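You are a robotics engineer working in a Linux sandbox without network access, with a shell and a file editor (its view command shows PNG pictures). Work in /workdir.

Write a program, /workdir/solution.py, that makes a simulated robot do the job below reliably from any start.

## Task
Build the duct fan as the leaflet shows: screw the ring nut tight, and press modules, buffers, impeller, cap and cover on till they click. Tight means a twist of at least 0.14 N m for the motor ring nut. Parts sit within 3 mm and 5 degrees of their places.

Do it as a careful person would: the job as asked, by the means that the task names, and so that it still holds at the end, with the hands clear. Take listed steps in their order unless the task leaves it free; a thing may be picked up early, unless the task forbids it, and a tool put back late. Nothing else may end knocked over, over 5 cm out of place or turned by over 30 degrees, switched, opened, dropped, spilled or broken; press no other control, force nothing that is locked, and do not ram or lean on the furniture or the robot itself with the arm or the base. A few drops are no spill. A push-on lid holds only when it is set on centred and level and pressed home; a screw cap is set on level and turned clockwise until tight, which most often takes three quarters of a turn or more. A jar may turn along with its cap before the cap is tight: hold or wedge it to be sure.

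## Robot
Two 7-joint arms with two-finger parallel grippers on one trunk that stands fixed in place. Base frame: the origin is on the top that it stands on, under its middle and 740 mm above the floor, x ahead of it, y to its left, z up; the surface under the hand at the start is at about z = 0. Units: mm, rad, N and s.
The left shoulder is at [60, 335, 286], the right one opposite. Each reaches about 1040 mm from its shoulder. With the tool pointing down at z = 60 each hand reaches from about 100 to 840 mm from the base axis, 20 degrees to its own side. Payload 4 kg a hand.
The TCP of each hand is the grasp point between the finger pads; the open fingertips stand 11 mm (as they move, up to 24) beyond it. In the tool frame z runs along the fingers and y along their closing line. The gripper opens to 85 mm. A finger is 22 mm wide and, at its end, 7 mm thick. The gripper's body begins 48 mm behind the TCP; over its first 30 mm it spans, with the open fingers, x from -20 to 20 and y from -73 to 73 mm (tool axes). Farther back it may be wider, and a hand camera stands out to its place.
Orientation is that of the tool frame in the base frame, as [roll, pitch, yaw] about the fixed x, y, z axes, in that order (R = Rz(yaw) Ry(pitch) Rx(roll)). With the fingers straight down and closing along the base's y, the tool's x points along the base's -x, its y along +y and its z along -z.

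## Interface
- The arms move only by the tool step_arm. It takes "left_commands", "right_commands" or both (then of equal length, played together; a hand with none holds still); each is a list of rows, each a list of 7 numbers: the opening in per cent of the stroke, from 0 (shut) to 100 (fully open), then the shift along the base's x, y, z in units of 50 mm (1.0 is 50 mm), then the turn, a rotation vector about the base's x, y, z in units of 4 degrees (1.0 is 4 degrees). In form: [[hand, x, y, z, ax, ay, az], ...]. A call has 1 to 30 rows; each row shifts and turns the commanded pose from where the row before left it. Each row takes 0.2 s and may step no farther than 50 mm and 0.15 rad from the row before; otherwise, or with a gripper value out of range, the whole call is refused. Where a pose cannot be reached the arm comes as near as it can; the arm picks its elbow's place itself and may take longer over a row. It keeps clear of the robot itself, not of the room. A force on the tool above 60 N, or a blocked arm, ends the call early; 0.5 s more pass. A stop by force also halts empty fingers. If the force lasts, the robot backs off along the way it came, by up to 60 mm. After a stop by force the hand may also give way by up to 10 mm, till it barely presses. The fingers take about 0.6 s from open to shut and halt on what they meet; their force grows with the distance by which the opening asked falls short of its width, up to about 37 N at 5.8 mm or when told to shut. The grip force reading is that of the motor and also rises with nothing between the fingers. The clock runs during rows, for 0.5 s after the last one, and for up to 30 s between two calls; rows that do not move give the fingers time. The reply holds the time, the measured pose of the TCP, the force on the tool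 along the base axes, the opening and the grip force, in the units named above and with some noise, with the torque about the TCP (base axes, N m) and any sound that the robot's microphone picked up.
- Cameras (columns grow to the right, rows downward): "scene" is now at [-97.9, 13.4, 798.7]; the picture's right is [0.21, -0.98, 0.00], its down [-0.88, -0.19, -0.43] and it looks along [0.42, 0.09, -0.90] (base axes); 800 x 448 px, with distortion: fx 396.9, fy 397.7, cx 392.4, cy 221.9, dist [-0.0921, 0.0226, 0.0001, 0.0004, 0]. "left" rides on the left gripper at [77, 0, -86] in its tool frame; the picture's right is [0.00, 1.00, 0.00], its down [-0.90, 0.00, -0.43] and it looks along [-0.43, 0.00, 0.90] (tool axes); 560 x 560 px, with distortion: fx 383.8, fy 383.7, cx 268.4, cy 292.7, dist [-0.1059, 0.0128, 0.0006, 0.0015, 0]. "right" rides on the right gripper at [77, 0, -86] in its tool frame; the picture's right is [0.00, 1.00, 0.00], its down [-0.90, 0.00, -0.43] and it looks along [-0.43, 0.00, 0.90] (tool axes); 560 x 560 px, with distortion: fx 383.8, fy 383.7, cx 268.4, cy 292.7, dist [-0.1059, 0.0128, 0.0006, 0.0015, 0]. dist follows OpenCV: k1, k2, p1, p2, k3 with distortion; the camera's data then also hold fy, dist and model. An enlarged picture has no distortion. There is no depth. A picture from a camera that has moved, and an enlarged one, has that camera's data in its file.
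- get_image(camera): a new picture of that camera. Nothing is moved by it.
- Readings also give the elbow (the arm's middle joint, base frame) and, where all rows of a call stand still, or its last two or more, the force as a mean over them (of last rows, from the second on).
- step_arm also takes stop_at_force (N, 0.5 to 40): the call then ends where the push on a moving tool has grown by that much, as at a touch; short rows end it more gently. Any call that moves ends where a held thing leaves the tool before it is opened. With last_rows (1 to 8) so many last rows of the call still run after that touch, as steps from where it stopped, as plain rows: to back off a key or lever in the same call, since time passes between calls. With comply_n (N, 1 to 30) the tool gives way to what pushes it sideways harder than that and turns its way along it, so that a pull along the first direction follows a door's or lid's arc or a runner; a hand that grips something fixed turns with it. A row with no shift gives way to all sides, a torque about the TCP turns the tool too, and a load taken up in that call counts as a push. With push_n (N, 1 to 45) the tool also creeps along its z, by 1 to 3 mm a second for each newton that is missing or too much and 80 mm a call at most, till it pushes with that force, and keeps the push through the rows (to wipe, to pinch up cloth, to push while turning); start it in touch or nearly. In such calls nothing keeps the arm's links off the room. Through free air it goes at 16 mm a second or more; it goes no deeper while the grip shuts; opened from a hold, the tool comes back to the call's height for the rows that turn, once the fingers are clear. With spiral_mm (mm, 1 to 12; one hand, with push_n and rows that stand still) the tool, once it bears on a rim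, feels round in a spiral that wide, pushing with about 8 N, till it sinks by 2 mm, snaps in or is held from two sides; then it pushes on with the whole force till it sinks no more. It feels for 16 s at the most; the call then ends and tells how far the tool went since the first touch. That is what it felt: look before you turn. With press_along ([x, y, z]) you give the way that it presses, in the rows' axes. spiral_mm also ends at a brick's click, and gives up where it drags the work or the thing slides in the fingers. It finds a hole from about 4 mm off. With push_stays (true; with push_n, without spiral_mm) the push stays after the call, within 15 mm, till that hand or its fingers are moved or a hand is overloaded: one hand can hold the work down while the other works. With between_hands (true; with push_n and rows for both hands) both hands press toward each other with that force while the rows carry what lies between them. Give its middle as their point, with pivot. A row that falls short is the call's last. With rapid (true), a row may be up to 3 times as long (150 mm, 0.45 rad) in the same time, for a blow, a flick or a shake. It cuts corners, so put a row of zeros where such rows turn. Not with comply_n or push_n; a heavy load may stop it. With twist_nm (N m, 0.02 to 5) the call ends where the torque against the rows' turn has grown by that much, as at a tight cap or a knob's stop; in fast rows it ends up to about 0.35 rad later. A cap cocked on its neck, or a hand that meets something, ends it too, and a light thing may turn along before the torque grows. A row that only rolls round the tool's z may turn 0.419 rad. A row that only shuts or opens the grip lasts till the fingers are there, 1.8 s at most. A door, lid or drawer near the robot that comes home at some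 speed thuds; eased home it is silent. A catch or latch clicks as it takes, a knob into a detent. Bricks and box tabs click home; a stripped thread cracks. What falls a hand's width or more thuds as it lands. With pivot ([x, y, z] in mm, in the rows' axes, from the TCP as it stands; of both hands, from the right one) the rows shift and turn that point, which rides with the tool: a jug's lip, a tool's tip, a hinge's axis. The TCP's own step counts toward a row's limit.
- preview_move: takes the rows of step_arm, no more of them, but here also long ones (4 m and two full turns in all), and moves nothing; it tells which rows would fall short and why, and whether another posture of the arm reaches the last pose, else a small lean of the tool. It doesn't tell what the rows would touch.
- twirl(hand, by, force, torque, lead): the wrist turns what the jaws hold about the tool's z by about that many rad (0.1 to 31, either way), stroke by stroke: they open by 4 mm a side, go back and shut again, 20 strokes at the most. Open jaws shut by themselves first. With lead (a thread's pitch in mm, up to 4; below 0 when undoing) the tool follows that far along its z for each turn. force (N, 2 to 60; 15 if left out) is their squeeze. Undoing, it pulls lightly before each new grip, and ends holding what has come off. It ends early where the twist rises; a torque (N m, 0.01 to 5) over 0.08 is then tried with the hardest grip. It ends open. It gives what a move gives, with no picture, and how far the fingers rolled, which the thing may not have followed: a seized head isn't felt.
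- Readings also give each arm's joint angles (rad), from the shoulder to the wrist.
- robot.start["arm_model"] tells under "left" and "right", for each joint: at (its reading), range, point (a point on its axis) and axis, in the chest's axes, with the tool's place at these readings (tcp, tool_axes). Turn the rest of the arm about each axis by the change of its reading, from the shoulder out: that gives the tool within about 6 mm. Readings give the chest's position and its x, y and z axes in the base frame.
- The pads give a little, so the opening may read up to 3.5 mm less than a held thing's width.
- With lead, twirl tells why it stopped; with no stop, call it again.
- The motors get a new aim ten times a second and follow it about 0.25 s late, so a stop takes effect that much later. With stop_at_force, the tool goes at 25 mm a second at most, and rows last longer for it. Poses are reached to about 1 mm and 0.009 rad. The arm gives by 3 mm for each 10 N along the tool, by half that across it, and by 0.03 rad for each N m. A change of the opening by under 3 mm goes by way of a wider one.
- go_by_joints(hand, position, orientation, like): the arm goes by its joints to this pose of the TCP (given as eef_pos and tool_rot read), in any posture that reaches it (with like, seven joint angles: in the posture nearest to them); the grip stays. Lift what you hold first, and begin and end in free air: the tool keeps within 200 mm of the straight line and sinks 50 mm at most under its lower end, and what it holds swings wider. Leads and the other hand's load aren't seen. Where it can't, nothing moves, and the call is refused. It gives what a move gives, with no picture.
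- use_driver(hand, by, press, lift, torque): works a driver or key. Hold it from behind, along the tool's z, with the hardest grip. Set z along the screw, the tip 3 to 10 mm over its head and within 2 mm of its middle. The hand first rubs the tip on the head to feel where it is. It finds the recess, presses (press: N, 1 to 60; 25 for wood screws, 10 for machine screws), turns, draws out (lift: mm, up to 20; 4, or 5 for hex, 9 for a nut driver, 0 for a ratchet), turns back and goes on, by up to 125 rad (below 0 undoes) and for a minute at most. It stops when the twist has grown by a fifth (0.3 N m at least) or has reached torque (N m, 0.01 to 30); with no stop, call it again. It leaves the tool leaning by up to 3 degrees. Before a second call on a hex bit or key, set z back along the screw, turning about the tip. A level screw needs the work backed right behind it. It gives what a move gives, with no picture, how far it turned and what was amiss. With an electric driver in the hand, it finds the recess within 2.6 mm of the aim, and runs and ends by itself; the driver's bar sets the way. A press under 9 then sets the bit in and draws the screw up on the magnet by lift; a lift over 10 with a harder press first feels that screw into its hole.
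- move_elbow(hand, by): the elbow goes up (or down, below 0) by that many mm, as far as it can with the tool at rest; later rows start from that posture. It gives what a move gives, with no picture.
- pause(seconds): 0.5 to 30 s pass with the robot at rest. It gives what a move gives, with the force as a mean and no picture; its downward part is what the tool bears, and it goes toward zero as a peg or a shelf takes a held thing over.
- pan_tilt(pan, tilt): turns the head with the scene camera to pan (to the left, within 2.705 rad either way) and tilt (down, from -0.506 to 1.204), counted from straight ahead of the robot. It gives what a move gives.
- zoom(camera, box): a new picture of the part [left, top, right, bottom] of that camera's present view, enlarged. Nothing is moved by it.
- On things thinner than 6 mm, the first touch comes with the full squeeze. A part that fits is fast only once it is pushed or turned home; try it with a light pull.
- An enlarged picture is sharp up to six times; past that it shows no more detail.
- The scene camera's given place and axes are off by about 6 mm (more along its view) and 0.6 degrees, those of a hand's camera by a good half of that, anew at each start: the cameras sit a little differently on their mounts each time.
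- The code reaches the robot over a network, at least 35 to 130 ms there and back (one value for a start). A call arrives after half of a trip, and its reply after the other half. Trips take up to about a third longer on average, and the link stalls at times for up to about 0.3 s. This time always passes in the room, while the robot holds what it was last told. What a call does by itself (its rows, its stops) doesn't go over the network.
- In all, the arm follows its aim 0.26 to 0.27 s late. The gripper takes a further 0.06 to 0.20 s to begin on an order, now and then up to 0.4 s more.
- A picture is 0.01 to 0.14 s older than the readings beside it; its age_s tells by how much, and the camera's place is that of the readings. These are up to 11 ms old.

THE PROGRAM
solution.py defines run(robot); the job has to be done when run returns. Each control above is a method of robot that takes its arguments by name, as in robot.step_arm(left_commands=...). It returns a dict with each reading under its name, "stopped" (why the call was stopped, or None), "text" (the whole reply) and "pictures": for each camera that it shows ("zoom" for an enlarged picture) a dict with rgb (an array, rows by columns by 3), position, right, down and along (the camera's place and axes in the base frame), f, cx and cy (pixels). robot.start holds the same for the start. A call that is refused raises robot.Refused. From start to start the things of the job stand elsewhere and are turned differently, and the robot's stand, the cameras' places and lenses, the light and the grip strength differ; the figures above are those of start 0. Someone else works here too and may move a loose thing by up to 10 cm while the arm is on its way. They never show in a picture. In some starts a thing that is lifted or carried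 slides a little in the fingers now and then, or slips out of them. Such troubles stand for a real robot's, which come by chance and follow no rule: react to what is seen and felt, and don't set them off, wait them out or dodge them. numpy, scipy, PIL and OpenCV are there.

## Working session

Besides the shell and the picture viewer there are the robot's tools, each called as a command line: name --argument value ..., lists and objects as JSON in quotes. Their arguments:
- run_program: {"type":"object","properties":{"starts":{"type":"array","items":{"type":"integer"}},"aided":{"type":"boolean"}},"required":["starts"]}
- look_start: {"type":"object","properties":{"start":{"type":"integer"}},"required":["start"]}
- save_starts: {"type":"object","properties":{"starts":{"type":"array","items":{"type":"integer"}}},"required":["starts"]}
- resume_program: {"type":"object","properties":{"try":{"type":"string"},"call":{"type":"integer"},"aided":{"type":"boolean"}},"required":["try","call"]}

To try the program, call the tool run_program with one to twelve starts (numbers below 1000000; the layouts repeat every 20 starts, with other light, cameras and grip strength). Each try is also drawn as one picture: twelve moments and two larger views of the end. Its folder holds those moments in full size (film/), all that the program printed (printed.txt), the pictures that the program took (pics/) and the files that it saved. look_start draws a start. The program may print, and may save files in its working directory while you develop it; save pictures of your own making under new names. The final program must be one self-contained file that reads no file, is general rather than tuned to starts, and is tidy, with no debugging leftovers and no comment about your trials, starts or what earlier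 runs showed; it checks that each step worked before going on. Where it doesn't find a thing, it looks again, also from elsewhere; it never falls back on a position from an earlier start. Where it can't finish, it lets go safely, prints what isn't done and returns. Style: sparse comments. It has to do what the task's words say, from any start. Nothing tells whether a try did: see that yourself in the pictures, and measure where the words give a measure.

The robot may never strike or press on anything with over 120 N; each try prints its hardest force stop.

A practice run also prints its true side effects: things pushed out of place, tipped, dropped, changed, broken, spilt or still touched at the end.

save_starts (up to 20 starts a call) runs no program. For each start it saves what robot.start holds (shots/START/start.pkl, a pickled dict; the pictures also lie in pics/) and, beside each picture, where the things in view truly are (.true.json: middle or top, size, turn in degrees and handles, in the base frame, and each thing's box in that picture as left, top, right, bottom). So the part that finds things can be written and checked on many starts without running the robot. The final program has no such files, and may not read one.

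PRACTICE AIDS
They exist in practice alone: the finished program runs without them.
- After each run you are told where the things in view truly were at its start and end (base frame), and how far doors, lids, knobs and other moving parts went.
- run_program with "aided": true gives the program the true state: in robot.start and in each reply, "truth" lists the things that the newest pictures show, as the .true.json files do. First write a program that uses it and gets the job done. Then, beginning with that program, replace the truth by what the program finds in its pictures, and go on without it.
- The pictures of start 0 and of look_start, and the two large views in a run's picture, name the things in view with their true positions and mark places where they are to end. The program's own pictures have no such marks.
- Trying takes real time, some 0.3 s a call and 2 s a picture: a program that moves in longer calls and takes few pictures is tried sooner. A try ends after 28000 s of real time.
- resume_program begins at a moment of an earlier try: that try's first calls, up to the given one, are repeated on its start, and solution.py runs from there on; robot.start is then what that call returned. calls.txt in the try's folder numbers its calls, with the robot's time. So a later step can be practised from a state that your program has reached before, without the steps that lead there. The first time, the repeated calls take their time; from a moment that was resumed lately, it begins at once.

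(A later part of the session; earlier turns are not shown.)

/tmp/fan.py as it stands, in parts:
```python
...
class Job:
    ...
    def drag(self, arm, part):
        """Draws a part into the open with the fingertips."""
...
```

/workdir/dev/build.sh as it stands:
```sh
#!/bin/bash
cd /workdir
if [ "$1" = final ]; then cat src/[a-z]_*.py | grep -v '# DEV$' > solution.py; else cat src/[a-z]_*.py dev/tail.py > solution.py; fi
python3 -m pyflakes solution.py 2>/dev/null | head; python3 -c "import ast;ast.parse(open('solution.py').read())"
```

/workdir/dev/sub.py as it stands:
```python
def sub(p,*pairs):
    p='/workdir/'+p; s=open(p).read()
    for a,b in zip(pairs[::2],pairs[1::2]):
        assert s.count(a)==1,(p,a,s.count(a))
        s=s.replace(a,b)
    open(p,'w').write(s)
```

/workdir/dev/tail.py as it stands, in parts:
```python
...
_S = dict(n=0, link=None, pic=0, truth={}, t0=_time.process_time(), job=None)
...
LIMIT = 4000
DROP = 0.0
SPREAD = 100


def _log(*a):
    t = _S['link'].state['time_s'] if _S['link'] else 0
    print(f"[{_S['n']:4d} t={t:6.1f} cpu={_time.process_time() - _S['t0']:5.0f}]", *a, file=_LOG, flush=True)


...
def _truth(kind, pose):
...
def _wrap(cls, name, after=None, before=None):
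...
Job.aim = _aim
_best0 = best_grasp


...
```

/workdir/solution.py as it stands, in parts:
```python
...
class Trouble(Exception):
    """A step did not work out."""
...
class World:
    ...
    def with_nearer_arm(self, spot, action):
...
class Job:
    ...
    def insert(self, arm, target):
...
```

```bash
cd /workdir; cat src/d_arm.py src/b_models.py
```

```text
# ---------------------------------------------------------------- the robot

class Chain:
    """Kinematics of an arm with its elbow up."""

    def __init__(self, model, chest):
        self.zero, self.limits = np.array(model['at']), np.array(model['range'])
        self.points, self.axes = np.array(model['point']) + chest, unit(np.array(model['axis'], float))
        self.tool = from_axes(np.add(model['tcp'], chest), model['tool_axes'])
        self.shoulder = self.points[1]
        self.upper, self.fore, self.hand = length(np.diff([*self.points[1::2], place(self.tool)], axis=0))

    def forward(self, angles):
        """The tool poses, and the points and axes of the joints."""
        pose, points, axes = np.tile(np.eye(4), (len(angles), 1, 1)), [], []
        for point, axis, angle in zip(self.points, self.axes, (angles - self.zero).T):
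            points.append(carry(pose, point[None])[:, 0])
            axes.append(pose[:, :3, :3] @ axis)
            pose = pose @ frame(point, np.outer(angle, axis)) @ frame(-point)
        return pose @ self.tool, np.stack(points, 1), np.stack(axes, 1)

    def inverse(self, poses):
        """The joint angles, and how far they stay from their limits (below 0 when out of reach)."""
        wrist = place(poses) - self.hand * poses[:, :3, 2]
        span = wrist - self.shoulder
        far = length(span)
        q = np.zeros((len(poses), 7))
        q[:, 0] = np.arctan2(span[:, 1], span[:, 0]) * self.axes[0, 2]
        q[:, 3] = np.arccos(np.clip((far ** 2 - self.upper ** 2 - self.fore ** 2) / (2 * self.upper * self.fore),
                                    -0.95, 0.98))
        q[:, 1] = np.arccos(span[:, 2] / far) - np.arcsin(np.clip(self.fore * np.sin(q[:, 3]) / far, -1, 1))
        q[:, 5] = 1
        used = [0, 1, 3]
        for _ in range(4):
            _, points, axes = self.forward(q)
            rates = np.cross(axes[:, used], points[:, 5:6] - points[:, used])
            step = np.linalg.solve(rates @ rates.transpose(0, 2, 1) + 100 * np.eye(3),
                                   rates @ (wrist - points[:, 5])[..., None])
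            q[:, used] += np.clip(step[..., 0], -0.5, 0.5)
        for joint, column in (4, 2), (5, 2), (6, 0):
            now, points, axes = self.forward(q)
            q[:, joint] += angle_about(axes[:, joint], now[:, :3, column], poses[:, :3, column])
        return q, np.where(length(points[:, 5] - wrist) < 3, self.margin(q), -1)

    def follow(self, angles, poses, steps=6):
        """The same for going straight on to the poses, which the robot does with the least motion of its joints."""
        q = angles.copy()
        for remaining in range(steps, 0, -1):
            now, points, axes = self.forward(q)
            rates = np.concatenate([np.cross(axes, place(now)[:, None] - points) / 300, axes], 2)
            way = np.c_[(place(poses) - place(now)) / 300, rotation_of(poses @ inv(now))] / remaining
            q += (rates @ np.linalg.solve(rates.transpose(0, 2, 1) @ rates + 1e-4 * np.eye(6), way[..., None]))[..., 0]
        return q, np.where(length(place(self.forward(q)[0]) - place(poses)) < 6, self.margin(q), -1)

    def margin(self, angles):
        return (np.minimum(angles - self.limits[:, 0], self.limits[:, 1] - angles) - [0, 0, 0, 0, 0, 0, 0.2]).min(1)


class Link:
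    """The robot and its latest readings; `latched` tells whether the last latch heard took or let go."""

    def __init__(self, robot):
        self.robot, self.state, self.latched = robot, dict(robot.start), False

    def call(self, name, **arguments):
        try:
            reply = getattr(self.robot, name)(**arguments)
        except self.robot.Refused as refusal:
            raise Blocked(f'{name} was refused: {refusal}') from None
        self.state.update(reply)
        for sound in re.findall('snap|click|pop', ' '.join(re.findall('heard:.*', reply['text']))):
            self.latched = sound != 'pop'
        return reply


class Camera:
    def __init__(self, link, name):
        self.link, self.name = link, name
        self.lens = link.state['pictures'][name]
        self.pose = camera_pose(self.lens)
        self.offset = self.correction = np.eye(4)

    def zoom(self, points):
        """An enlarged picture of the points. `pose` is where the robot says that the camera is."""
        height, width = self.lens['rgb'].shape[:2]
        seen = carry(inv(self.offset @ self.pose @ self.correction), points)
        flat = np.clip(seen[:, :2] / np.maximum(seen[:, 2:], 1), -1.3, 1.3)
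        pixels = flat * (1 + self.lens['dist'][0] * dot(flat, flat))[:, None] * self.lens['f']
        pixels += self.lens['cx'], self.lens['cy']
        size = np.array([width, height])
        half = size / 2 * np.clip((np.ptp(pixels, axis=0) / size).max(), 1 / 6, 1)
        middle = np.clip((pixels.min(0) + pixels.max(0)) / 2, half, size - half)
        box = np.r_[middle - half, middle + half].round().astype(int).tolist()
        picture = self.link.call('zoom', camera=self.name, box=box)['pictures']['zoom']
        self.pose = camera_pose(picture)
        return View(picture['rgb'], self.offset @ self.pose @ self.correction, picture['f'],
                    (picture['cx'], picture['cy']))


class Arm:
    def __init__(self, link, side, world):
        self.link, self.side, self.world = link, side, world
        self.chain = Chain(link.state['arm_model'][side], np.array(link.state['chest position']))
        self.camera = Camera(link, side)
        self.pose = self.aim = self.measured()
        self.mount = inv(self.pose) @ self.camera.pose
        self.asked = 85.0
        self.load = None
        self.housing = None

    def read(self, name):
        return np.array(self.link.state[f'{self.side}_{name}'], float)

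    def measured(self):
        return frame(self.read('eef_pos'), Rotation.from_euler('xyz', self.read('tool_rot')).as_rotvec())

    def move(self, aim, name, **arguments):
        """Makes a call that should leave the commanded pose at `aim`; tells whether it ran to its end."""
        stopped = self.link.call(name, **arguments)['stopped']
        self.pose = self.measured()
        astray = length(place(self.pose) - place(aim)) > 3 or length(rotation_of(self.pose @ inv(aim))) > 0.04
        self.aim = self.pose if stopped or astray or 'push_n' in arguments else aim
        if self.load and (self.read('opening') < max(2, self.load.width - 5) or 'left the tool' in str(stopped)):
            self.world.lose(self)
            raise Trouble('the part is not between the fingers')
        return not stopped

    @property
    def opening(self):
        return float(np.clip(self.read('opening').round(), 0, 85))

    def outline(self):
        """Points on the hand and on what it holds, in the tool frame."""
        points = [hand(self.opening).corners]
        if self.load:
            points.append(carry(self.load.pose, self.load.kind.shape.corners))
        return np.vstack(points)

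    def body(self):
        """The arm as it stands now, as things."""
        joints = self.chain.forward(self.read('joint angles')[None])[1][0]
        ends = [joints[1] * [1, 1, 0], *joints[1::2], place(self.pose) - 190 * self.pose[:3, 2]]
        links = [(Shape(Solid(52, -35, length(end - start) + 35)), pointing(start, end - start))
                 for start, end in zip(ends, ends[1:])]
        return links + [(hand(self.opening), self.pose)]

    def obstacles(self, *without):
        return self.world.obstacles(self, without)

    def room_for_links(self, angles):
        points = self.chain.forward(angles)[1]
        along = np.linspace(points[:, 3], points[:, 5], 5, axis=1)
        along = np.concatenate([along, (points[:, 1:2] + points[:, 3:4]) / 2], axis=1)
        return clearance(self.world.tall(self), along, 100.0).min(1) - 52

    def assess(self, poses, *onward):
        """Joint angles for the poses, and a cost of being there and going straight on; infinite where the arm can't."""
        states = [self.chain.inverse(poses)]
        for further in onward:
            states.append(self.chain.follow(states[-1][0], further))
        cost = 0
        for angles, margin in states:
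            room = self.room_for_links(angles)
            strain = 8 * np.maximum(0.4 - margin, 0) + np.maximum(25 - room, 0) / 10
            cost += np.where((margin > 0.03) & (room > 5), strain, np.inf)
        return states[0][0], cost

    def effort(self, angles):
        return abs(angles - self.read('joint angles')).max(1)

    def commands(self, steps):
        rows = np.c_[np.full(len(steps), min(self.asked / 0.85, 100)), steps / np.repeat([50, 4 * DEG], 3)]
        return {f'{self.side}_commands': rows.tolist()}

    def can_reach(self, pose):
        """Whether the robot would go straight to the pose."""
        steps = np.tile(self.way_to(pose) / 12, (12, 1))
        return 'fall short' not in self.link.call('preview_move', **self.commands(steps))['text']

    def play(self, steps, **options):
        """Runs rows of (shift, turn); tells whether they ran to their end."""
        for batch in np.split(np.array(steps, float), range(30, len(steps), 30)):
            way = batch.sum(0)
            aim = frame(place(self.aim) + way[:3], way[3:]) @ frame(turn=rotation_of(self.aim))
            if not self.move(aim, 'step_arm', **self.commands(batch), **options):
                return False
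        return True

    def way_to(self, pose):
        return np.r_[place(pose) - place(self.aim), rotation_of(pose @ inv(self.aim))]

    def glide(self, pose):
        way = self.way_to(pose)
        t = np.linspace(0, 1, 1 + int(np.ceil(max(2, length(way[:3]) / 22, length(way[3:]) / 0.075))))
        return self.play(np.outer(np.diff(t ** 3 * (10 - 15 * t + 6 * t * t)), way))

    def feel(self, pose, force, step=4.0):
        """Moves slowly towards the pose; tells whether it got there without a touch."""
        way = self.way_to(pose)
        count = int(np.ceil(max(1, length(way[:3]) / step, length(way[3:]) / 0.04)))
        return self.play([way / count] * count, stop_at_force=force)

    def rest(self, rows, **options):
        return self.play(np.zeros((rows, 6)), **options)

    def open(self, width):
        width = min(width, 85.0)
        if width != self.asked:
            self.asked = width
            self.rest(1)

    def twirl(self, by, **options):
        """Turns the held thing along its thread; gives how far, and whether it then resisted."""
        self.move(self.aim, 'twirl', hand=self.side, by=by, lead=1.5 * np.sign(by), **options)
        self.aim, self.asked = self.pose, self.opening if by > 0 else 0
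        return abs(self.link.state['fingers rolled']), 'twist' in str(self.link.state['stopped'])

    def rise(self, height=CLUTTER + 15):
        """Goes up till the hand and its load are above a height."""
        missing = height - lowest(self.pose, self.outline())
        if missing > 3 and not self.glide(self.world.withdrawn(self.aim, missing)):
            raise Trouble('the hand was stopped on its way up')

    def travel(self, goal, least_room=2):
        """Goes through free air to the pose, rising or drawing the arm in where the direct way is blocked."""
        start, here = self.read('joint angles'), self.pose
        end = self.chain.inverse(goal[None])[0][0]
        between = start + np.outer([0, 0.2, 0.8, 1], end - start)
        drawn_in = self.chain.forward(np.array([(q[0], 0.15, 0, 1.7, 0, np.pi - 1.85, q[6]) for q in between]))[0]
        stops = np.array([here, raised(here, 90), *drawn_in, raised(goal, 90), goal])
        angles, cost = self.assess(stops)
        angles[0] = start
        points, things = self.outline(), self.obstacles()

        @lru_cache(None)
        def room_on(first, second):
            path = np.linspace(angles[first], angles[second], 24)
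            swept = carry(self.chain.forward(path)[0], points)
            room = np.minimum(clearance(things, swept).min(1), self.room_for_links(path) + 8)
            heights = swept[..., 2].min(1)
            if np.isinf(cost[second]) or heights.min() < min(CLUTTER + 10, heights[0], heights[-1]) - 12:
                return -np.inf
            return np.inf if room.min() > room[0] - 1 and room[-1] > 5 else room.min()

        routes = [[0, *by_way_of, 7] for count in range(5) for by_way_of in combinations(range(1, 7), count)]
        route = next((route for margin in (20, 10, least_room) for route in routes
                      if all(room_on(*leg) > margin for leg in zip(route, route[1:]))), None)
        if route is None:
            raise Blocked('there is no free way')
        for stop, like in zip(stops[route][1:], angles[route][1:]):
            if not self.move(stop, 'go_by_joints', hand=self.side, position=place(stop).tolist(), like=like.tolist(),
                             orientation=Rotation.from_matrix(stop[:3, :3]).as_euler('xyz').tolist()):
                raise Trouble(f'the {self.side} arm was stopped on its way')

    def zoom(self, points):
        self.camera.pose = self.pose @ self.mount
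        view = self.camera.zoom(points)
        self.pose = self.camera.pose @ inv(self.mount)
        view.screens = [(fingers(self.opening), self.pose)]
        return view

    def zoom_on(self, shape, pose, margin):
        return self.zoom(np.vstack([carry(pose, shape.corners) + shift for shift in outline(float(margin), 4)[0]]))

    def approach(self, target, radius, earlier=(), distance=205, turned=0.0, slant=(0, 35 * DEG)):
        """Aims the camera at a ball round the target, from a side that the earlier views have not shown.

        The camera is also `turned` at least that far from each of them; `slant` bounds the
        angle between its line of sight and the vertical.
        """
        distance = max(distance, 3.3 * radius)
        aside = max(0.0, 0.5 - np.arcsin(radius / distance))
        aims = unit(np.array([(np.tan(a), -0.23, 1) for a in (-aside, 0, aside)]))
        aims = np.vstack([aims * distance * far for far in (1, 1.3, 1.7)])
        leans = frame(turn=np.array([0 * X, X, -X, Y, -Y, 1.7 * X, -1.7 * X]) * 20 * DEG)
        level = frame(target, Z * angle_about(Z, Y, self.pose[:3, 1]))
        cameras = products(level, spins(12), leans, DOWN, frame(turn=rotation_of(self.mount)), frame(-aims))
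        poses, sight = cameras @ inv(self.mount), place(cameras) - target
        angles, cost = self.assess(poses)
        cost += 0.7 * self.effort(angles) + 0.8 * lean(poses @ DOWN) + 3 * (length(sight) / distance - 1)
        cost += 10 * abs(angle_between(sight, Z) - np.clip(angle_between(sight, Z), *slant))
        for view in earlier:
            cost += 12 * np.maximum(33 * DEG - angle_between(sight, view.eye - target), 0)
            cost += 3 * np.maximum(turned - length(rotation_of(inv(view.pose) @ cameras)), 0)
        best = np.argsort(cost)[:250]
        poses, sight, cost = poses[best], sight[best], cost[best]
        things, body = self.obstacles(), carry(poses, self.outline())
        cost[(clearance(things, body).min(1) < 15) | (body[..., 2].min(1) < CLUTTER)] = np.inf
        around = target + outline(0.6 * radius, 6)[0]
        lines = around[:, None] + unit(sight)[:, None, None] * np.arange(radius, distance, 8)[:, None]
        cost += 4 * (clearance(things, lines, 2.0).min(2) < 0).mean(1)
        self.first_way(poses, cost)
        self.link.call('pause', seconds=0.5)
        return self

    def first_way(self, poses, cost):
        """Travels to the cheapest of the poses that it can get to, and gives its index."""
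        best = [index for index in np.argsort(cost)[:12] if np.isfinite(cost[index])]
        for least_room, index in product((2, -4, -10), best):
            try:
                self.travel(poses[index], least_room)
                return index
            except Blocked:
                continue
        raise Blocked(f'the {self.side} arm cannot get there')

    def park(self):
        if length(place(self.pose) - place(self.world.home(self))) > 30:
            self.rise()
            poses = self.world.home(self) @ spins(12)
            angles, cost = self.assess(poses)
            self.first_way(poses, cost + abs(angles[:, 6]) / 2 + self.effort(angles))


# ---------------------------------------------------------------- the things

@dataclass
class Grip:
    """Pads `width` apart, centred on `centre`, with the fingertips `depth` beyond it."""
    width: float
    centre: tuple
    depth: float
    turns: np.ndarray


@dataclass(eq=False)
class Kind:
    """A part, with its origin under the middle of its foot.

    It meets its seat when its foot is at the height `entry`. It looks the same in so many
    `folds` of a turn (0: it is round), and if `keyed` it only fits in those.
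    """
    name: str
    colour: str
    shape: Shape
    grip: Grip
    seats: list
    entry: float
    folds: int = 0
    keyed: bool = False
    spare_grips: tuple = ()
    may_lie: bool = False
    reversible: bool = False
    clicks: bool = True


ROUND, ACROSS, ENDS = spins(24), spins(2), spins(2) @ about(Z, np.pi / 2)
BOARD_TOP, PLATE_TOP = 9, 68
PEGS = [(x, y) for x in (-66, 66) for y in (-66, 66)]


def module(name, colour, half, seat, screws=()):
    slots = [side * (half - 3.5 - 2.5 * k) for side in (-1, 1) for k in range(3) if not screws]
    vents = [Line(np.array([(x + 0.53 * edge, y, 22) for y in (-6, 6)]), edge) for x in slots for edge in (-1, 1)]
    heads = [Solid(3.2, 22, 22.8, at=(x, 0)) for x in screws] or [Solid(5.05, 22, 22.7, shows='top')]
    shape = Shape(Solid((half - 0.23, 8.75), 0, 22), *heads, lines=vents)
    spare = Grip(18, (0, 0, 11), 4, ACROSS), Grip(2 * half, (0, 0, 11), 4, ENDS)
    return Kind(name, colour, shape, Grip(18, (0, 0, 15), 5, ACROSS), [seat], 74.2, 2, True, spare, True)


def blade(angle):
    sweep = np.linspace(-1, 1, 6)
    return Line(np.vstack([polar(25, angle - 0.29, 3), polar(44, angle + 0.35 * sweep, 7.4 + 5.25 * sweep),
                           polar(25, angle + 0.29, 11.8)]))


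MOTOR = Kind('motor', 'steel',
             Shape(Solid(22, 0, 12.4), Solid(22, 12.4, 28.2), Solid(22, 28.2, 41.5),
                   Solid(20.5, 41.5, 42.4, shows='top'), Solid(5.85, 42.4, 47.2), Solid(2.95, 47.2, 78.5)),
             Grip(6, (0, 0, 62), 11, ROUND), [frame((0, 0, 33))], 64,
             spare_grips=(Grip(44, (0, 0, 26), 8, ROUND),), may_lie=True, clicks=False)
NUT = Kind('ring nut', 'dark',
           Shape(Solid(27.13, 0, 12, hole=22.25), Solid(26.3, 10.1, 13.2, hole=7.83),
                 lines=[Line(polar(22.1, np.linspace(0, 2 * np.pi, 33), 9.9))]),
           Grip(54.5, (0, 0, 8.5), 4, ROUND), [frame((0, 0, 65))], 80, may_lie=True, clicks=False)
TERMINAL = module('terminal block', 'orange', 20, frame((67, 0, PLATE_TOP), Z * np.pi / 2), screws=(-13, 0, 13))
HUMIDITY = module('humidity module', 'blue', 16, frame((0, -67, PLATE_TOP)))
TIMER = module('timer module', 'green', 24, frame((0, 67, PLATE_TOP)))
BUFFER = Kind('rubber buffer', 'black', Shape(Solid(8.92, 0, 15.8, hole=3.73)),
              Grip(18, (0, 0, 12), 5, ROUND), [frame((*peg, PLATE_TOP)) for peg in PEGS], 79,
              may_lie=True, reversible=True)
IMPELLER = Kind('impeller', 'teal',
                Shape(Solid(19.85, 0, 24, shows='top'), Solid(3.25, 24, 24.1),
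                      Solid(44, 0, 13, hole=19, shows='nothing', opaque=False),
                      lines=map(blade, np.arange(7) * 2 * np.pi / 7)),
                Grip(39.5, (0, 0, 19.5), 4.5, ROUND), [frame((0, 0, 80))], 112, 7)
CAP = Kind('shaft cap', 'red', Shape(Solid(12, 0, 9.75), Solid(9, 9.75, 14, shows='top')),
           Grip(24, (0, 0, 8), 4, ROUND), [frame((0, 0, 104))], 112, may_lie=True)
RING = Kind('air guide ring', 'dark', Shape(Solid(50.46, 0, 37, hole=47.1)),
            Grip(3.5, (0, 48.8, 33), 5, ROUND), [frame((0, 0, PLATE_TOP))], 72.5,
            may_lie=True, reversible=True, clicks=False)
COVER = Kind('cover', 'white',
             Shape(Solid((86, 86), 0, 56.5), Solid(21.9, 56.5, 70, shows='top'), step=6,
                   lines=[Line(polar(61.9, np.linspace(0.1, 0.68, 5) + k * np.pi / 4, 56.5), 1) for k in range(8)]),
             Grip(44, (0, 0, 65), 5, ROUND), [frame((0, 0, PLATE_TOP))], 73.3, 4, True)
ORDER = MOTOR, NUT, TERMINAL, HUMIDITY, TIMER, BUFFER, IMPELLER, CAP, RING, COVER
PLAINEST_FIRST = IMPELLER, TERMINAL, HUMIDITY, TIMER, CAP, COVER, RING, NUT, MOTOR, BUFFER

HOUSING = Shape(Solid((86, 86), 0, PLATE_TOP, hole=46.85, shows='nothing'),
                Solid((82.4, 82.4), PLATE_TOP, 73.3, (80.3, 80.3), shows='top'),
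                Solid(52.97, PLATE_TOP, 72.5, 50.85, shows='top'),
                Solid(25.46, 0, 63.9, 22.13, shows='top'),
                Solid((11.77, 22.64), PLATE_TOP, 74.2, (9.33, 20.27), (67, 0), 'top'),
                Solid((18.54, 11.77), PLATE_TOP, 74.2, (16.29, 9.33), (0, -67), 'top'),
                Solid((26.53, 11.77), PLATE_TOP, 74.2, (24.28, 9.33), (0, 67), 'top'),
                *(Solid(3.15, PLATE_TOP, 78.7, at=peg, shows='top') for peg in PEGS), step=5)
CRADLE = Shape(*(Solid((26, 26), 0, PLATE_TOP, at=(x, y)) for x in (-73, 73) for y in (-73, 73)))
BOARD = Solid((180, 450), -50, BOARD_TOP, at=(50, 0))
BENCH = Shape(BOARD, Solid((1500, 1500), -100, 0))
WALLS = Shape(Solid((1000, 1500), 0, 1500, hole=(900, 648), at=(-430, 0)))
LEAFLET, LEAFLET_STAND = Shape(Solid((90, 250), 0, 305, at=(90, 0))), frame(243 * X, 27 * DEG * Y)
POLE = Shape(Solid((40, 20), 0, 400, at=(-22, 0)), Solid((95, 40), 400, 900, at=(-95, 0)))
POLE_FOOT = Shape(Solid(47, 0, 70), Solid((80, 24), 75, 130))

# Logarithmic red and blue against green, and the range of brightness against that of the board.
COLOURS = {'board': (-0.115, 0.15, -3, 3), 'wood': (0.175, -0.28, -0.85, 3), 'steel': (0, 0, -0.7, 3),
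           'dark': (0, 0, -3, 0.2), 'black': (0, 0, -3, -0.6), 'white': (0, 0, 0.35, 3),
           'blue': (-0.3, 0.38, -3, 3), 'green': (-0.46, -0.36, -3, 3), 'red': (1.08, 0.06, -3, 3),
           'teal': (-0.62, 0.05, -3, 3), 'orange': (0.6, -0.65, -3, 3)}


def tip(width):
    """How far the fingertips stand beyond the TCP at an opening."""
    return 11 + (np.sqrt(57.1 ** 2 - (width / 2 - 4.9) ** 2) - 43) * 13 / 13.9


@lru_cache(None)
def fingers(width):
    end = tip(width)
    blocks = [(11, 0, 7.5, 37.5, 0), (11, 7.5, 15, 37.5, 7), (19.5, 0, 33, 57, 36)]
    return Shape(Solid((20, 73), -100, -48),
                 *(Solid((half, (far - near) / 2), end - back, end - front, at=(0, side * (width + near + far) / 2))
                   for half, near, far, back, front in blocks for side in (-1, 1)))


WRIST = Shape(Solid(38, -170, -100), Solid(42, -260, -215), Solid((18, 14), -121, -83, at=(82, 0)),
              Solid((19, 46), -168, -142, at=(54, 0)), Solid((14, 15), -125, -82, at=(-43, 0)))


@lru_cache(None)
def hand(width):
    return Shape(*fingers(width).solids, *WRIST.solids)


DOWN = about(Y, np.pi)
CLUTTER = 100  # no loose part stands higher
```

```bash
cd /workdir; export OMP_NUM_THREADS=1
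python3 - <<'E'
import sys
sys.path.insert(0,'dev')
from sub import sub
sub('dev/tail.py', "DROP = 0.0\n", "DROP = 0.0\nDRAG = ()\n")
sub('dev/tail.py', "_best0 = best_grasp\n", '''_wrap(Job, 'drag', lambda s, r, arm, part: _log('= dragged', part.kind.name, _truth(part.kind, part.pose)), lambda s, arm, part: part.kind.name + ' ' + _truth(part.kind, part.pose))
_reach0 = Job.reach_for


def _reach(self, part, failed):
    if part.kind.name in DRAG and part.kind not in _S.setdefault('dragged', []):
        _S['dragged'].append(part.kind)
        self.world.with_nearer_arm(part.middle, lambda arm: self.drag(arm, part))
        raise Trouble('dragged on purpose')
    return _reach0(self, part, failed)


Job.reach_for = _reach
_best0 = best_grasp
''')
E
dev/build.sh; sed -i "s/^DRAG = ()/DRAG = ('motor','ring nut','terminal block','humidity module','timer module','rubber buffer','impeller','shaft cap')/" solution.py; grep -n '^DRAG\|^DROP' solution.py; timeout 500 python3 dev/plan_all.py 0 0 3 8 15 2>&1 | tail -30
```

```text
1852:DROP = 0.0
1853:DRAG = ('motor','ring nut','terminal block','humidity module','timer module','rubber buffer','impeller','shaft cap')
0 13
3 13 tim[117.  -4.]:r rub[ 91. -62.]:r
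8 13 ter[ 226. -285.]:r hum[ 276. -255.]:r rub[ 184. -158.]:rr rub[ 80. -97.]:rf cov[236. 443.]:r
15 12 mot[ 68. -79.]:rf tim[ 266. -378.]:r
```

run_program --starts '[173,174]' --aided true

```text
start 173: the program ran to its end; ended at 1539 s after 739 calls; force stops 0; side effects: none; picture: runs/045_start173/film.png
truly, at the start (base frame, mm): fan motor middle [172.0, -255.0, 44.0], turned 77.0 degrees; air guide ring middle [475.0, 195.0, 28.0], turned -90.0 degrees; motor ring nut middle [452.0, 103.0, 16.0], turned -177.0 degrees; timer module middle [262.0, -342.0, 21.0], turned 143.0 degrees; humidity module middle [204.0, -8.0, 21.0], turned 23.0 degrees; terminal block middle [547.0, -306.0, 21.0], turned 144.0 degrees; rubber buffer middle [476.0, -132.0, 17.0], turned -145.0 degrees; rubber buffer middle [424.0, -95.0, 17.0], turned 74.0 degrees; rubber buffer middle [199.0, -336.0, 17.0], turned -45.0 degrees; rubber buffer middle [353.0, -361.0, 17.0], turned 162.0 degrees; fan impeller middle [443.0, -404.0, 21.0], turned 88.0 degrees; shaft cap middle [239.0, 148.0, 17.0], turned -63.0 degrees; fan grille cover middle [324.0, 409.0, 45.0], turned 69.0 degrees; duct fan leaflet middle [673.0, 4.0, 133.0], turned -91.0 degrees; fan housing middle [325.0, 25.0, 44.0], turned -90.0 degrees; duct fan work board middle [375.0, 25.0, 34.0], turned -90.0 degrees
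truly, at the end (base frame, mm): air guide ring middle [326.0, 25.0, 87.0], turned -91.0 degrees; motor ring nut middle [326.0, 26.0, 72.0], turned 84.0 degrees; timer module middle [326.0, 93.0, 80.0], turned 90.0 degrees; humidity module middle [326.0, -41.0, 80.0], turned 90.0 degrees; terminal block middle [393.0, 26.0, 80.0], turned 90.0 degrees; rubber buffer middle [260.0, 92.0, 76.0], turned -101.0 degrees; rubber buffer middle [260.0, -40.0, 76.0], turned -175.0 degrees; fan impeller middle [326.0, 26.0, 92.0], turned 85.0 degrees; fan grille cover middle [326.0, 26.0, 104.0], turned 0.0 degrees
The fan is built.
calls 739 pics 120 cpu 182 MB 388

start 174: the program ran to its end; ended at 1097 s after 581 calls; force stops 0; side effects: none; picture: runs/045_start174/film.png
truly, at the start (base frame, mm): fan motor middle [416.0, -433.0, 49.0], turned 168.0 degrees; air guide ring middle [454.0, 147.0, 28.0], turned -72.0 degrees; motor ring nut middle [335.0, 111.0, 16.0], turned -94.0 degrees; timer module middle [500.0, -103.0, 21.0], turned 80.0 degrees; humidity module middle [399.0, -245.0, 21.0], turned 10.0 degrees; terminal block middle [329.0, -272.0, 21.0], turned 37.0 degrees; rubber buffer middle [73.0, -238.0, 8.0], turned -160.0 degrees; rubber buffer middle [205.0, -258.0, 17.0], turned 143.0 degrees; rubber buffer middle [407.0, -185.0, 17.0], turned -14.0 degrees; rubber buffer middle [261.0, -325.0, 17.0], turned -9.0 degrees; fan impeller middle [475.0, -205.0, 21.0], turned -90.0 degrees; shaft cap middle [234.0, 204.0, 17.0], turned 12.0 degrees; fan grille cover middle [337.0, 325.0, 45.0], turned 89.0 degrees; duct fan leaflet middle [675.0, -34.0, 133.0], turned -88.0 degrees; fan housing middle [325.0, -25.0, 44.0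], turned -90.0 degrees; duct fan work board middle [375.0, -25.0, 34.0], turned -90.0 degrees
truly, at the end (base frame, mm): air guide ring middle [323.0, -26.0, 87.0], turned -116.0 degrees; motor ring nut middle [324.0, -26.0, 72.0], turned 145.0 degrees; timer module middle [324.0, 41.0, 80.0], turned 90.0 degrees; humidity module middle [324.0, -93.0, 80.0], turned 90.0 degrees; terminal block middle [391.0, -26.0, 80.0], turned 90.0 degrees; rubber buffer middle [258.0, 40.0, 76.0], turned -173.0 degrees; rubber buffer middle [390.0, -92.0, 76.0], turned 104.0 degrees; fan impeller middle [324.0, -25.0, 92.0], turned -38.0 degrees; fan grille cover middle [324.0, -26.0, 104.0], turned 0.0 degrees
The fan is built.
calls 581 pics 105 cpu 97 MB 391
```

```bash
cd /workdir; for s in 173 174; do echo == $s; grep -E 'DRAG|= dragged|drag TROUBLE|PRINT|= inspected' runs/045_start$s/log.txt | cut -c1-230; done
```

```text
== 173
[  60 t= 150.1 cpu=   52] = inspected True left motor sup 0.68 clo 0.73 ev 176 d001_inspect_motor mid [ 172.19 -254.63   43.71] lean 15.5 err [ 0.19  0.37 -0.29] true tilt 16
[  60 t= 150.1 cpu=   52] DRAG motor mid [ 172.19 -254.63   43.71] lean 15.5 err [ 0.19  0.37 -0.29] true tilt 16
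[  65 t= 166.2 cpu=   53] = dragged motor mid [ 183.84 -211.16   43.71] lean 15.5 err [11.84 43.84 -0.29] true tilt 16
[  65 t= 166.2 cpu=   53] PRINT Trying again: dragged on purpose.
[  72 t= 173.5 cpu=   55] = inspected True left motor sup 0.63 clo 0.64 ev 145 d002_inspect_motor mid [ 172.04 -254.85   43.69] lean 15.4 err [ 0.04  0.15 -0.31] true tilt 16
[  94 t= 215.8 cpu=   59] = inspected True right motor sup 0.66 clo 0.68 ev 165 d005_inspect_motor mid [ 251.39 -183.83   48.25] lean 0.0 err [ 0.39  0.17 -0.75] true tilt 0
[ 124 t= 269.2 cpu=   64] = inspected True left ring nut sup 0.64 clo 0.61 ev 145 d012_inspect_ring_nut mid [451.89 103.45  15.6 ] lean 0.0 err [-0.11  0.45 -0.4 ] true tilt 0
[ 124 t= 269.2 cpu=   64] DRAG ring nut mid [451.89 103.45  15.6 ] lean 0.0 err [-0.11  0.45 -0.4 ] true tilt 0
[ 129 t= 287.9 cpu=   65] = dragged ring nut mid [490.86  80.95  15.6 ] lean 0.0 err [ 24.86 -16.05  -0.4 ] true tilt 0
[ 129 t= 287.9 cpu=   65] PRINT Trying again: dragged on purpose.
[ 130 t= 288.9 cpu=   65] PRINT Trying again: the hand was stopped on its way up.
[ 143 t= 308.1 cpu=   67] = inspected True left ring nut sup 0.64 clo 0.56 ev 260 d013_inspect_ring_nut mid [465.71  97.1   15.6 ] lean 0.0 err [-0.29  0.1  -0.4 ] true tilt 0
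[ 177 t= 472.5 cpu=   71] = inspected True right terminal block sup 0.71 clo 0.70 ev 143 d020_inspect_terminal_block mid [ 547.13 -306.22   20.4 ] lean 0.0 err [ 0.13 -0.22 -0.6 ] true tilt 0
[ 177 t= 472.5 cpu=   71] DRAG terminal block mid [ 547.13 -306.22   20.4 ] lean 0.0 err [ 0.13 -0.22 -0.6 ] true tilt 0
[ 182 t= 488.0 cpu=   72] = dragged terminal block mid [ 592.13 -306.22   20.4 ] lean 0.0 err [28.13 -2.22  2.4 ] true tilt 24
[ 182 t= 488.0 cpu=   72] PRINT Trying again: dragged on purpose.
[ 189 t= 495.9 cpu=   75] = inspected True right terminal block sup 0.58 clo 0.59 ev 93 d021_inspect_terminal_block mid [ 564.67 -303.31   17.54] lean 18.6 err [ 0.67  0.69 -0.46] true tilt 24
[ 217 t= 546.5 cpu=   78] = inspected True left humidity module sup 0.77 clo 0.72 ev 177 d028_inspect_humidity_module mid [204.08  -7.51  20.35] lean 0.0 err [ 0.08  0.49 -0.65] true tilt 0
[ 217 t= 546.5 cpu=   78] DRAG humidity module mid [204.08  -7.51  20.35] lean 0.0 err [ 0.08  0.49 -0.65] true tilt 0
[ 222 t= 562.2 cpu=   79] = dragged humidity module mid [159.08  -7.51  20.35] lean 0.0 err [-20.92   0.49  11.35] true tilt 90
[ 222 t= 562.2 cpu=   79] PRINT Trying again: dragged on purpose.
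[ 237 t= 602.1 cpu=   91] = inspected True left humidity module sup 0.65 clo 0.64 ev 176 d029_inspect_humidity_module mid [180.1   -7.2    8.75] lean 90.0 err [ 0.1   0.8  -0.25] true tilt 90
[ 265 t= 673.0 cpu=  104] = inspected True right humidity module sup 0.64 clo 0.68 ev 184 d032_inspect_humidity_module mid [ 279.6  -185.81   17.75] lean 90.0 err [ 0.6   0.19 -0.25] true tilt 90
[ 288 t= 732.0 cpu=  106] = inspected True right humidity module sup 0.83 clo 0.83 ev 204 d035_inspect_humidity_module mid [ 580.47 -395.46   11.35] lean 0.0 err [ 0.47 -0.46 -0.65] true tilt 0
[ 299 t= 751.4 cpu=  107] PRINT Trying again: the part is not between the fingers.
[ 314 t= 778.0 cpu=  118] = inspected False right humidity module sup 0.77 clo 0.34 ev 38 d038_inspect_humidity_module mid [348.63 -51.67  85.66] lean 0.4 err [-119.37  115.33   67.66] true tilt 90
[ 335 t= 818.8 cpu=  134] = inspected True right humidity module sup 0.65 clo 0.70 ev 186 d039_inspect_humidity_module mid [ 468.74 -166.93   17.75] lean 90.0 err [ 0.74  0.07 -0.25] true tilt 90
[ 358 t= 878.1 cpu=  136] = inspected True right humidity module sup 0.79 clo 0.70 ev 185 d042_inspect_humidity_module mid [ 580.09 -484.76   11.35] lean 0.0 err [ 0.09 -0.76 -0.65] true tilt 0
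[ 387 t= 922.5 cpu=  138] = inspected True right timer module sup 0.73 clo 0.58 ev 139 d049_inspect_timer_module mid [ 262.49 -342.     20.35] lean 0.0 err [ 0.49 -0.   -0.65] true tilt 0
[ 387 t= 922.5 cpu=  138] DRAG timer module mid [ 262.49 -342.     20.35] lean 0.0 err [ 0.49 -0.   -0.65] true tilt 0
[ 392 t= 938.2 cpu=  139] = dragged timer module mid [ 305.96 -330.36   20.35] lean 0.0 err [37.96  7.64 -0.65] true tilt 0
[ 392 t= 938.2 cpu=  139] PRINT Trying again: dragged on purpose.
[ 399 t= 946.6 cpu=  140] = inspected True right timer module sup 0.70 clo 0.56 ev 111 d050_inspect_timer_module mid [ 268.28 -338.35   20.35] lean 0.0 err [ 0.28 -0.35 -0.65] true tilt 0
[ 423 t= 996.6 cpu=  143] = inspected True right timer module sup 0.79 clo 0.72 ev 162 d053_inspect_timer_module mid [ 251.49 -185.46   20.35] lean 0.0 err [ 0.49 -0.46 -0.65] true tilt 0
[ 453 t=1050.9 cpu=  145] = inspected True right rubber buffer sup 0.74 clo 0.74 ev 118 d060_inspect_rubber_buffer mid [ 476.45 -132.26   16.9 ] lean 0.0 err [ 0.45 -0.26 -0.1 ] true tilt 0
[ 453 t=1050.9 cpu=  145] DRAG rubber buffer mid [ 476.45 -132.26   16.9 ] lean 0.0 err [ 0.45 -0.26 -0.1 ] true tilt 0
[ 457 t=1065.5 cpu=  146] = dragged rubber buffer mid [ 519.91 -120.61   16.9 ] lean 0.0 err [41.91 10.39 -0.1 ] true tilt 0
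[ 457 t=1065.5 cpu=  146] PRINT Trying again: dragged on purpose.
[ 465 t=1077.3 cpu=  147] = inspected False right rubber buffer sup 0.40 clo 0.02 ev 18 d061_inspect_rubber_buffer mid [ 519.91 -120.61   16.9 ] lean 0.0 err [41.91 10.39 -0.1 ] true tilt 0
[ 480 t=1095.1 cpu=  150] = inspected True right rubber buffer sup 0.71 clo 0.71 ev 108 d062_inspect_rubber_buffer mid [ 478.55 -131.24   16.9 ] lean 0.0 err [ 0.55 -0.24 -0.1 ] true tilt 0
[ 509 t=1138.5 cpu=  153] = inspected True right rubber buffer sup 0.75 clo 0.72 ev 122 d069_inspect_rubber_buffer mid [424.37 -94.98  16.9 ] lean 0.0 err [ 0.37  0.02 -0.1 ] true tilt 0
[ 537 t=1185.3 cpu=  156] = inspected True right rubber buffer sup 0.75 clo 0.72 ev 122 d076_inspect_rubber_buffer mid [ 199.44 -335.79   16.9 ] lean 0.0 err [ 0.44  0.21 -0.1 ] true tilt 0
[ 574 t=1253.5 cpu=  160] = inspected True right rubber buffer sup 0.82 clo 0.81 ev 145 d085_inspect_rubber_buffer mid [ 353.71 -361.22   16.9 ] lean 0.0 err [ 0.71 -0.22 -0.1 ] true tilt 0
[ 600 t=1295.8 cpu=  163] = inspected True right impeller sup 0.67 clo 0.64 ev 154 d092_inspect_impeller mid [ 443.41 -404.18   21.05] lean 0.0 err [ 0.41 -0.18  0.05] true tilt 0
[ 600 t=1295.8 cpu=  163] DRAG impeller mid [ 443.41 -404.18   21.05] lean 0.0 err [ 0.41 -0.18  0.05] true tilt 0
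[ 605 t=1312.2 cpu=  164] = dragged impeller mid [ 488.41 -404.18   21.05] lean 0.0 err [21.41  1.82  0.05] true tilt 0
[ 605 t=1312.2 cpu=  164] PRINT Trying again: dragged on purpose.
[ 612 t=1319.7 cpu=  165] = inspected True right impeller sup 0.65 clo 0.64 ev 140 d093_inspect_impeller mid [ 466.94 -406.14   21.05] lean 0.0 err [-0.06 -0.14  0.05] true tilt 0
[ 640 t=1371.0 cpu=  169] = inspected True left shaft cap sup 0.74 clo 0.73 ev 138 d100_inspect_shaft_cap mid [239.27 148.17  16.  ] lean 0.0 err [ 0.27  0.17 -1.  ] true tilt 0
[ 640 t=1371.0 cpu=  169] DRAG shaft cap mid [239.27 148.17  16.  ] lean 0.0 err [ 0.27  0.17 -1.  ] true tilt 0
[ 645 t=1386.3 cpu=  170] = dragged shaft cap mid [239.27 193.17  16.  ] lean 0.0 err [ 3.27 33.17 -1.  ] true tilt 0
[ 645 t=1386.3 cpu=  170] PRINT Trying again: dragged on purpose.
[ 658 t=1405.3 cpu=  173] = inspected True left shaft cap sup 0.70 clo 0.66 ev 206 d101_inspect_shaft_cap mid [236.55 160.58  16.  ] lean 0.0 err [ 0.55  0.58 -1.  ] true tilt 0
[ 687 t=1451.5 cpu=  176] = inspected True left air guide ring sup 0.63 clo 0.60 ev 142 d108_inspect_air_guide_ring mid [475.23 195.33  27.5 ] lean 0.0 err [ 0.23  0.33 -0.5 ] true tilt 0
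[ 715 t=1492.4 cpu=  179] = inspected True left cover sup 0.80 clo 0.79 ev 176 d115_inspect_cover mid [324.44 409.37  44.  ] lean 0.0 err [ 0.44  0.37 -1.  ] true tilt 0
[ 739 t=1538.8 cpu=  182] PRINT The fan is built.
== 174
[  60 t= 124.5 cpu=   33] = inspected True right motor sup 0.59 clo 0.57 ev 131 d001_inspect_motor mid [ 415.79 -433.21   48.25] lean 0.0 err [-0.21 -0.21 -0.75] true tilt 0
[  60 t= 124.5 cpu=   33] DRAG motor mid [ 415.79 -433.21   48.25] lean 0.0 err [-0.21 -0.21 -0.75] true tilt 0
[  65 t= 139.4 cpu=   33] = dragged motor mid [ 460.79 -433.21   48.25] lean 0.0 err [44.79 -0.21 -0.75] true tilt 0
[  65 t= 139.4 cpu=   33] PRINT Trying again: dragged on purpose.
[  72 t= 145.9 cpu=   34] = inspected True right motor sup 0.63 clo 0.61 ev 146 d002_inspect_motor mid [ 416.23 -432.88   48.25] lean 0.0 err [ 0.23  0.12 -0.75] true tilt 0
[ 100 t= 194.5 cpu=   39] = inspected True left ring nut sup 0.65 clo 0.66 ev 151 d009_inspect_ring_nut mid [334.71 111.01  15.6 ] lean 0.0 err [-0.29  0.01 -0.4 ] true tilt 0
[ 100 t= 194.5 cpu=   39] DRAG ring nut mid [334.71 111.01  15.6 ] lean 0.0 err [-0.29  0.01 -0.4 ] true tilt 0
[ 105 t= 211.8 cpu=   41] = dragged ring nut mid [323.06 154.48  15.6 ] lean 0.0 err [-7.94 14.48 -0.4 ] true tilt 0
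[ 105 t= 211.8 cpu=   41] PRINT Trying again: dragged on purpose.
[ 112 t= 219.4 cpu=   41] = inspected True left ring nut sup 0.62 clo 0.62 ev 139 d010_inspect_ring_nut mid [330.08 140.38  15.6 ] lean 0.0 err [-0.92  0.38 -0.4 ] true tilt 0
[ 146 t= 383.2 cpu=   46] = inspected True right terminal block sup 0.71 clo 0.73 ev 152 d017_inspect_terminal_block mid [ 329.07 -271.9    20.4 ] lean 0.0 err [ 0.07  0.1  -0.6 ] true tilt 0
[ 146 t= 383.2 cpu=   46] DRAG terminal block mid [ 329.07 -271.9    20.4 ] lean 0.0 err [ 0.07  0.1  -0.6 ] true tilt 0
[ 151 t= 398.3 cpu=   46] = dragged terminal block mid [ 317.42 -228.43   20.4 ] lean 0.0 err [-0.58 -0.43  0.4 ] true tilt 0
[ 151 t= 398.3 cpu=   46] PRINT Trying again: dragged on purpose.
[ 158 t= 405.5 cpu=   47] = inspected True right terminal block sup 0.71 clo 0.65 ev 153 d018_inspect_terminal_block mid [ 317.67 -228.45   20.4 ] lean 0.0 err [-0.33 -0.45 -0.6 ] true tilt 0
[ 188 t= 453.7 cpu=   51] = inspected True right humidity module sup 0.83 clo 0.80 ev 204 d025_inspect_humidity_module mid [ 398.9  -244.9    20.35] lean 0.0 err [-0.1   0.1  -0.65] true tilt 0
[ 188 t= 453.7 cpu=   51] DRAG humidity module mid [ 398.9  -244.9    20.35] lean 0.0 err [-0.1   0.1  -0.65] true tilt 0
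[ 192 t= 467.6 cpu=   51] = dragged humidity module mid [ 359.93 -267.4    20.35] lean 0.0 err [-2.07  0.6   0.35] true tilt 0
[ 192 t= 467.6 cpu=   51] PRINT Trying again: dragged on purpose.
[ 199 t= 475.1 cpu=   52] = inspected True right humidity module sup 0.79 clo 0.66 ev 194 d026_inspect_humidity_module mid [ 361.   -268.09   20.35] lean 0.0 err [ 0.   -0.09 -0.65] true tilt 0
[ 234 t= 528.4 cpu=   56] = inspected True right timer module sup 0.74 clo 0.75 ev 131 d035_inspect_timer_module mid [ 499.79 -103.45   20.35] lean 0.0 err [-0.21 -0.45 -0.65] true tilt 0
[ 234 t= 528.4 cpu=   56] DRAG timer module mid [ 499.79 -103.45   20.35] lean 0.0 err [-0.21 -0.45 -0.65] true tilt 0
[ 238 t= 542.1 cpu=   57] = dragged timer module mid [499.79 -58.45  20.35] lean 0.0 err [ 1.79 12.55  0.35] true tilt 0
[ 238 t= 542.1 cpu=   57] PRINT Trying again: dragged on purpose.
[ 245 t= 549.5 cpu=   57] = inspected True right timer module sup 0.74 clo 0.76 ev 136 d036_inspect_timer_module mid [497.8  -71.16  20.35] lean 0.0 err [-0.2  -0.16 -0.65] true tilt 0
[ 273 t= 596.2 cpu=   60] = inspected True left rubber buffer sup 0.79 clo 0.76 ev 130 d043_inspect_rubber_buffer mid [  72.26 -238.18    7.9 ] lean 0.0 err [-0.74 -0.18 -0.1 ] true tilt 0
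[ 273 t= 596.2 cpu=   60] DRAG rubber buffer mid [  72.26 -238.18    7.9 ] lean 0.0 err [-0.74 -0.18 -0.1 ] true tilt 0
[ 283 t= 622.4 cpu=   61] = dragged rubber buffer mid [ 117.26 -238.18    7.9 ] lean 0.0 err [44.26 -0.18 -0.1 ] true tilt 0
[ 283 t= 622.4 cpu=   61] PRINT Trying again: dragged on purpose.
[ 291 t= 635.6 cpu=   62] = inspected False left rubber buffer sup 0.11 clo 0.06 ev -45 d044_inspect_rubber_buffer mid [ 117.26 -238.18    7.9 ] lean 0.0 err [44.26 -0.18 -0.1 ] true tilt 0
[ 308 t= 659.0 cpu=   65] = inspected True left rubber buffer sup 0.78 clo 0.73 ev 127 d045_inspect_rubber_buffer mid [  72.18 -238.31    7.9 ] lean 0.0 err [-0.82 -0.31 -0.1 ] true tilt 0
[ 317 t= 676.8 cpu=   67] PRINT Trying again: the part is not between the fingers.
[ 326 t= 694.2 cpu=   67] = inspected True left rubber buffer sup 0.76 clo 0.76 ev 127 d047_inspect_rubber_buffer mid [  85.46 -157.88    7.9 ] lean 0.0 err [-0.54  0.12 -0.1 ] true tilt 0
[ 353 t= 735.7 cpu=   71] = inspected True right rubber buffer sup 0.81 clo 0.80 ev 138 d054_inspect_rubber_buffer mid [ 205.26 -258.32   16.9 ] lean 0.0 err [ 0.26 -0.32 -0.1 ] true tilt 0
[ 382 t= 784.6 cpu=   74] = inspected True right rubber buffer sup 0.77 clo 0.73 ev 124 d061_inspect_rubber_buffer mid [ 407.29 -185.21   16.9 ] lean 0.0 err [ 0.29 -0.21 -0.1 ] true tilt 0
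[ 410 t= 825.7 cpu=   77] = inspected True right rubber buffer sup 0.81 clo 0.81 ev 139 d068_inspect_rubber_buffer mid [ 261.21 -325.34   16.9 ] lean 0.0 err [ 0.21 -0.34 -0.1 ] true tilt 0
[ 440 t= 873.8 cpu=   81] = inspected True right impeller sup 0.64 clo 0.66 ev 139 d075_inspect_impeller mid [ 475.2  -205.29   21.05] lean 0.0 err [ 0.2  -0.29  0.05] true tilt 0
[ 440 t= 873.8 cpu=   81] DRAG impeller mid [ 475.2  -205.29   21.05] lean 0.0 err [ 0.2  -0.29  0.05] true tilt 0
[ 445 t= 889.4 cpu=   82] = dragged impeller mid [ 431.73 -216.93   21.05] lean 0.0 err [-0.27 -0.93  0.05] true tilt 0
[ 445 t= 889.4 cpu=   82] PRINT Trying again: dragged on purpose.
[ 452 t= 896.2 cpu=   82] = inspected True right impeller sup 0.62 clo 0.64 ev 131 d076_inspect_impeller mid [ 432.04 -216.59   21.05] lean 0.0 err [ 0.04 -0.59  0.05] true tilt 0
[ 480 t= 939.7 cpu=   86] = inspected True left shaft cap sup 0.71 clo 0.69 ev 133 d083_inspect_shaft_cap mid [233.37 203.93  16.  ] lean 0.0 err [-0.63 -0.07 -1.  ] true tilt 0
[ 480 t= 939.7 cpu=   86] DRAG shaft cap mid [233.37 203.93  16.  ] lean 0.0 err [-0.63 -0.07 -1.  ] true tilt 0
[ 485 t= 956.4 cpu=   87] = dragged shaft cap mid [233.37 158.93  16.  ] lean 0.0 err [  1.37 -36.07  -1.  ] true tilt 0
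[ 485 t= 956.4 cpu=   87] PRINT Trying again: dragged on purpose.
[ 492 t= 963.9 cpu=   87] = inspected True left shaft cap sup 0.69 clo 0.56 ev 103 d084_inspect_shaft_cap mid [231.33 194.93  16.  ] lean 0.0 err [-0.67 -0.07 -1.  ] true tilt 0
[ 529 t=1016.5 cpu=   90] = inspected True left air guide ring sup 0.68 clo 0.64 ev 165 d093_inspect_air_guide_ring mid [453.31 146.95  27.5 ] lean 0.0 err [-0.69 -0.05 -0.5 ] true tilt 0
[ 557 t=1055.8 cpu=   93] = inspected True left cover sup 0.71 clo 0.72 ev 144 d100_inspect_cover mid [336.1  324.69  44.  ] lean 0.0 err [-0.9  -0.31 -1.  ] true tilt 0
[ 581 t=1096.7 cpu=   97] PRINT The fan is built.
```

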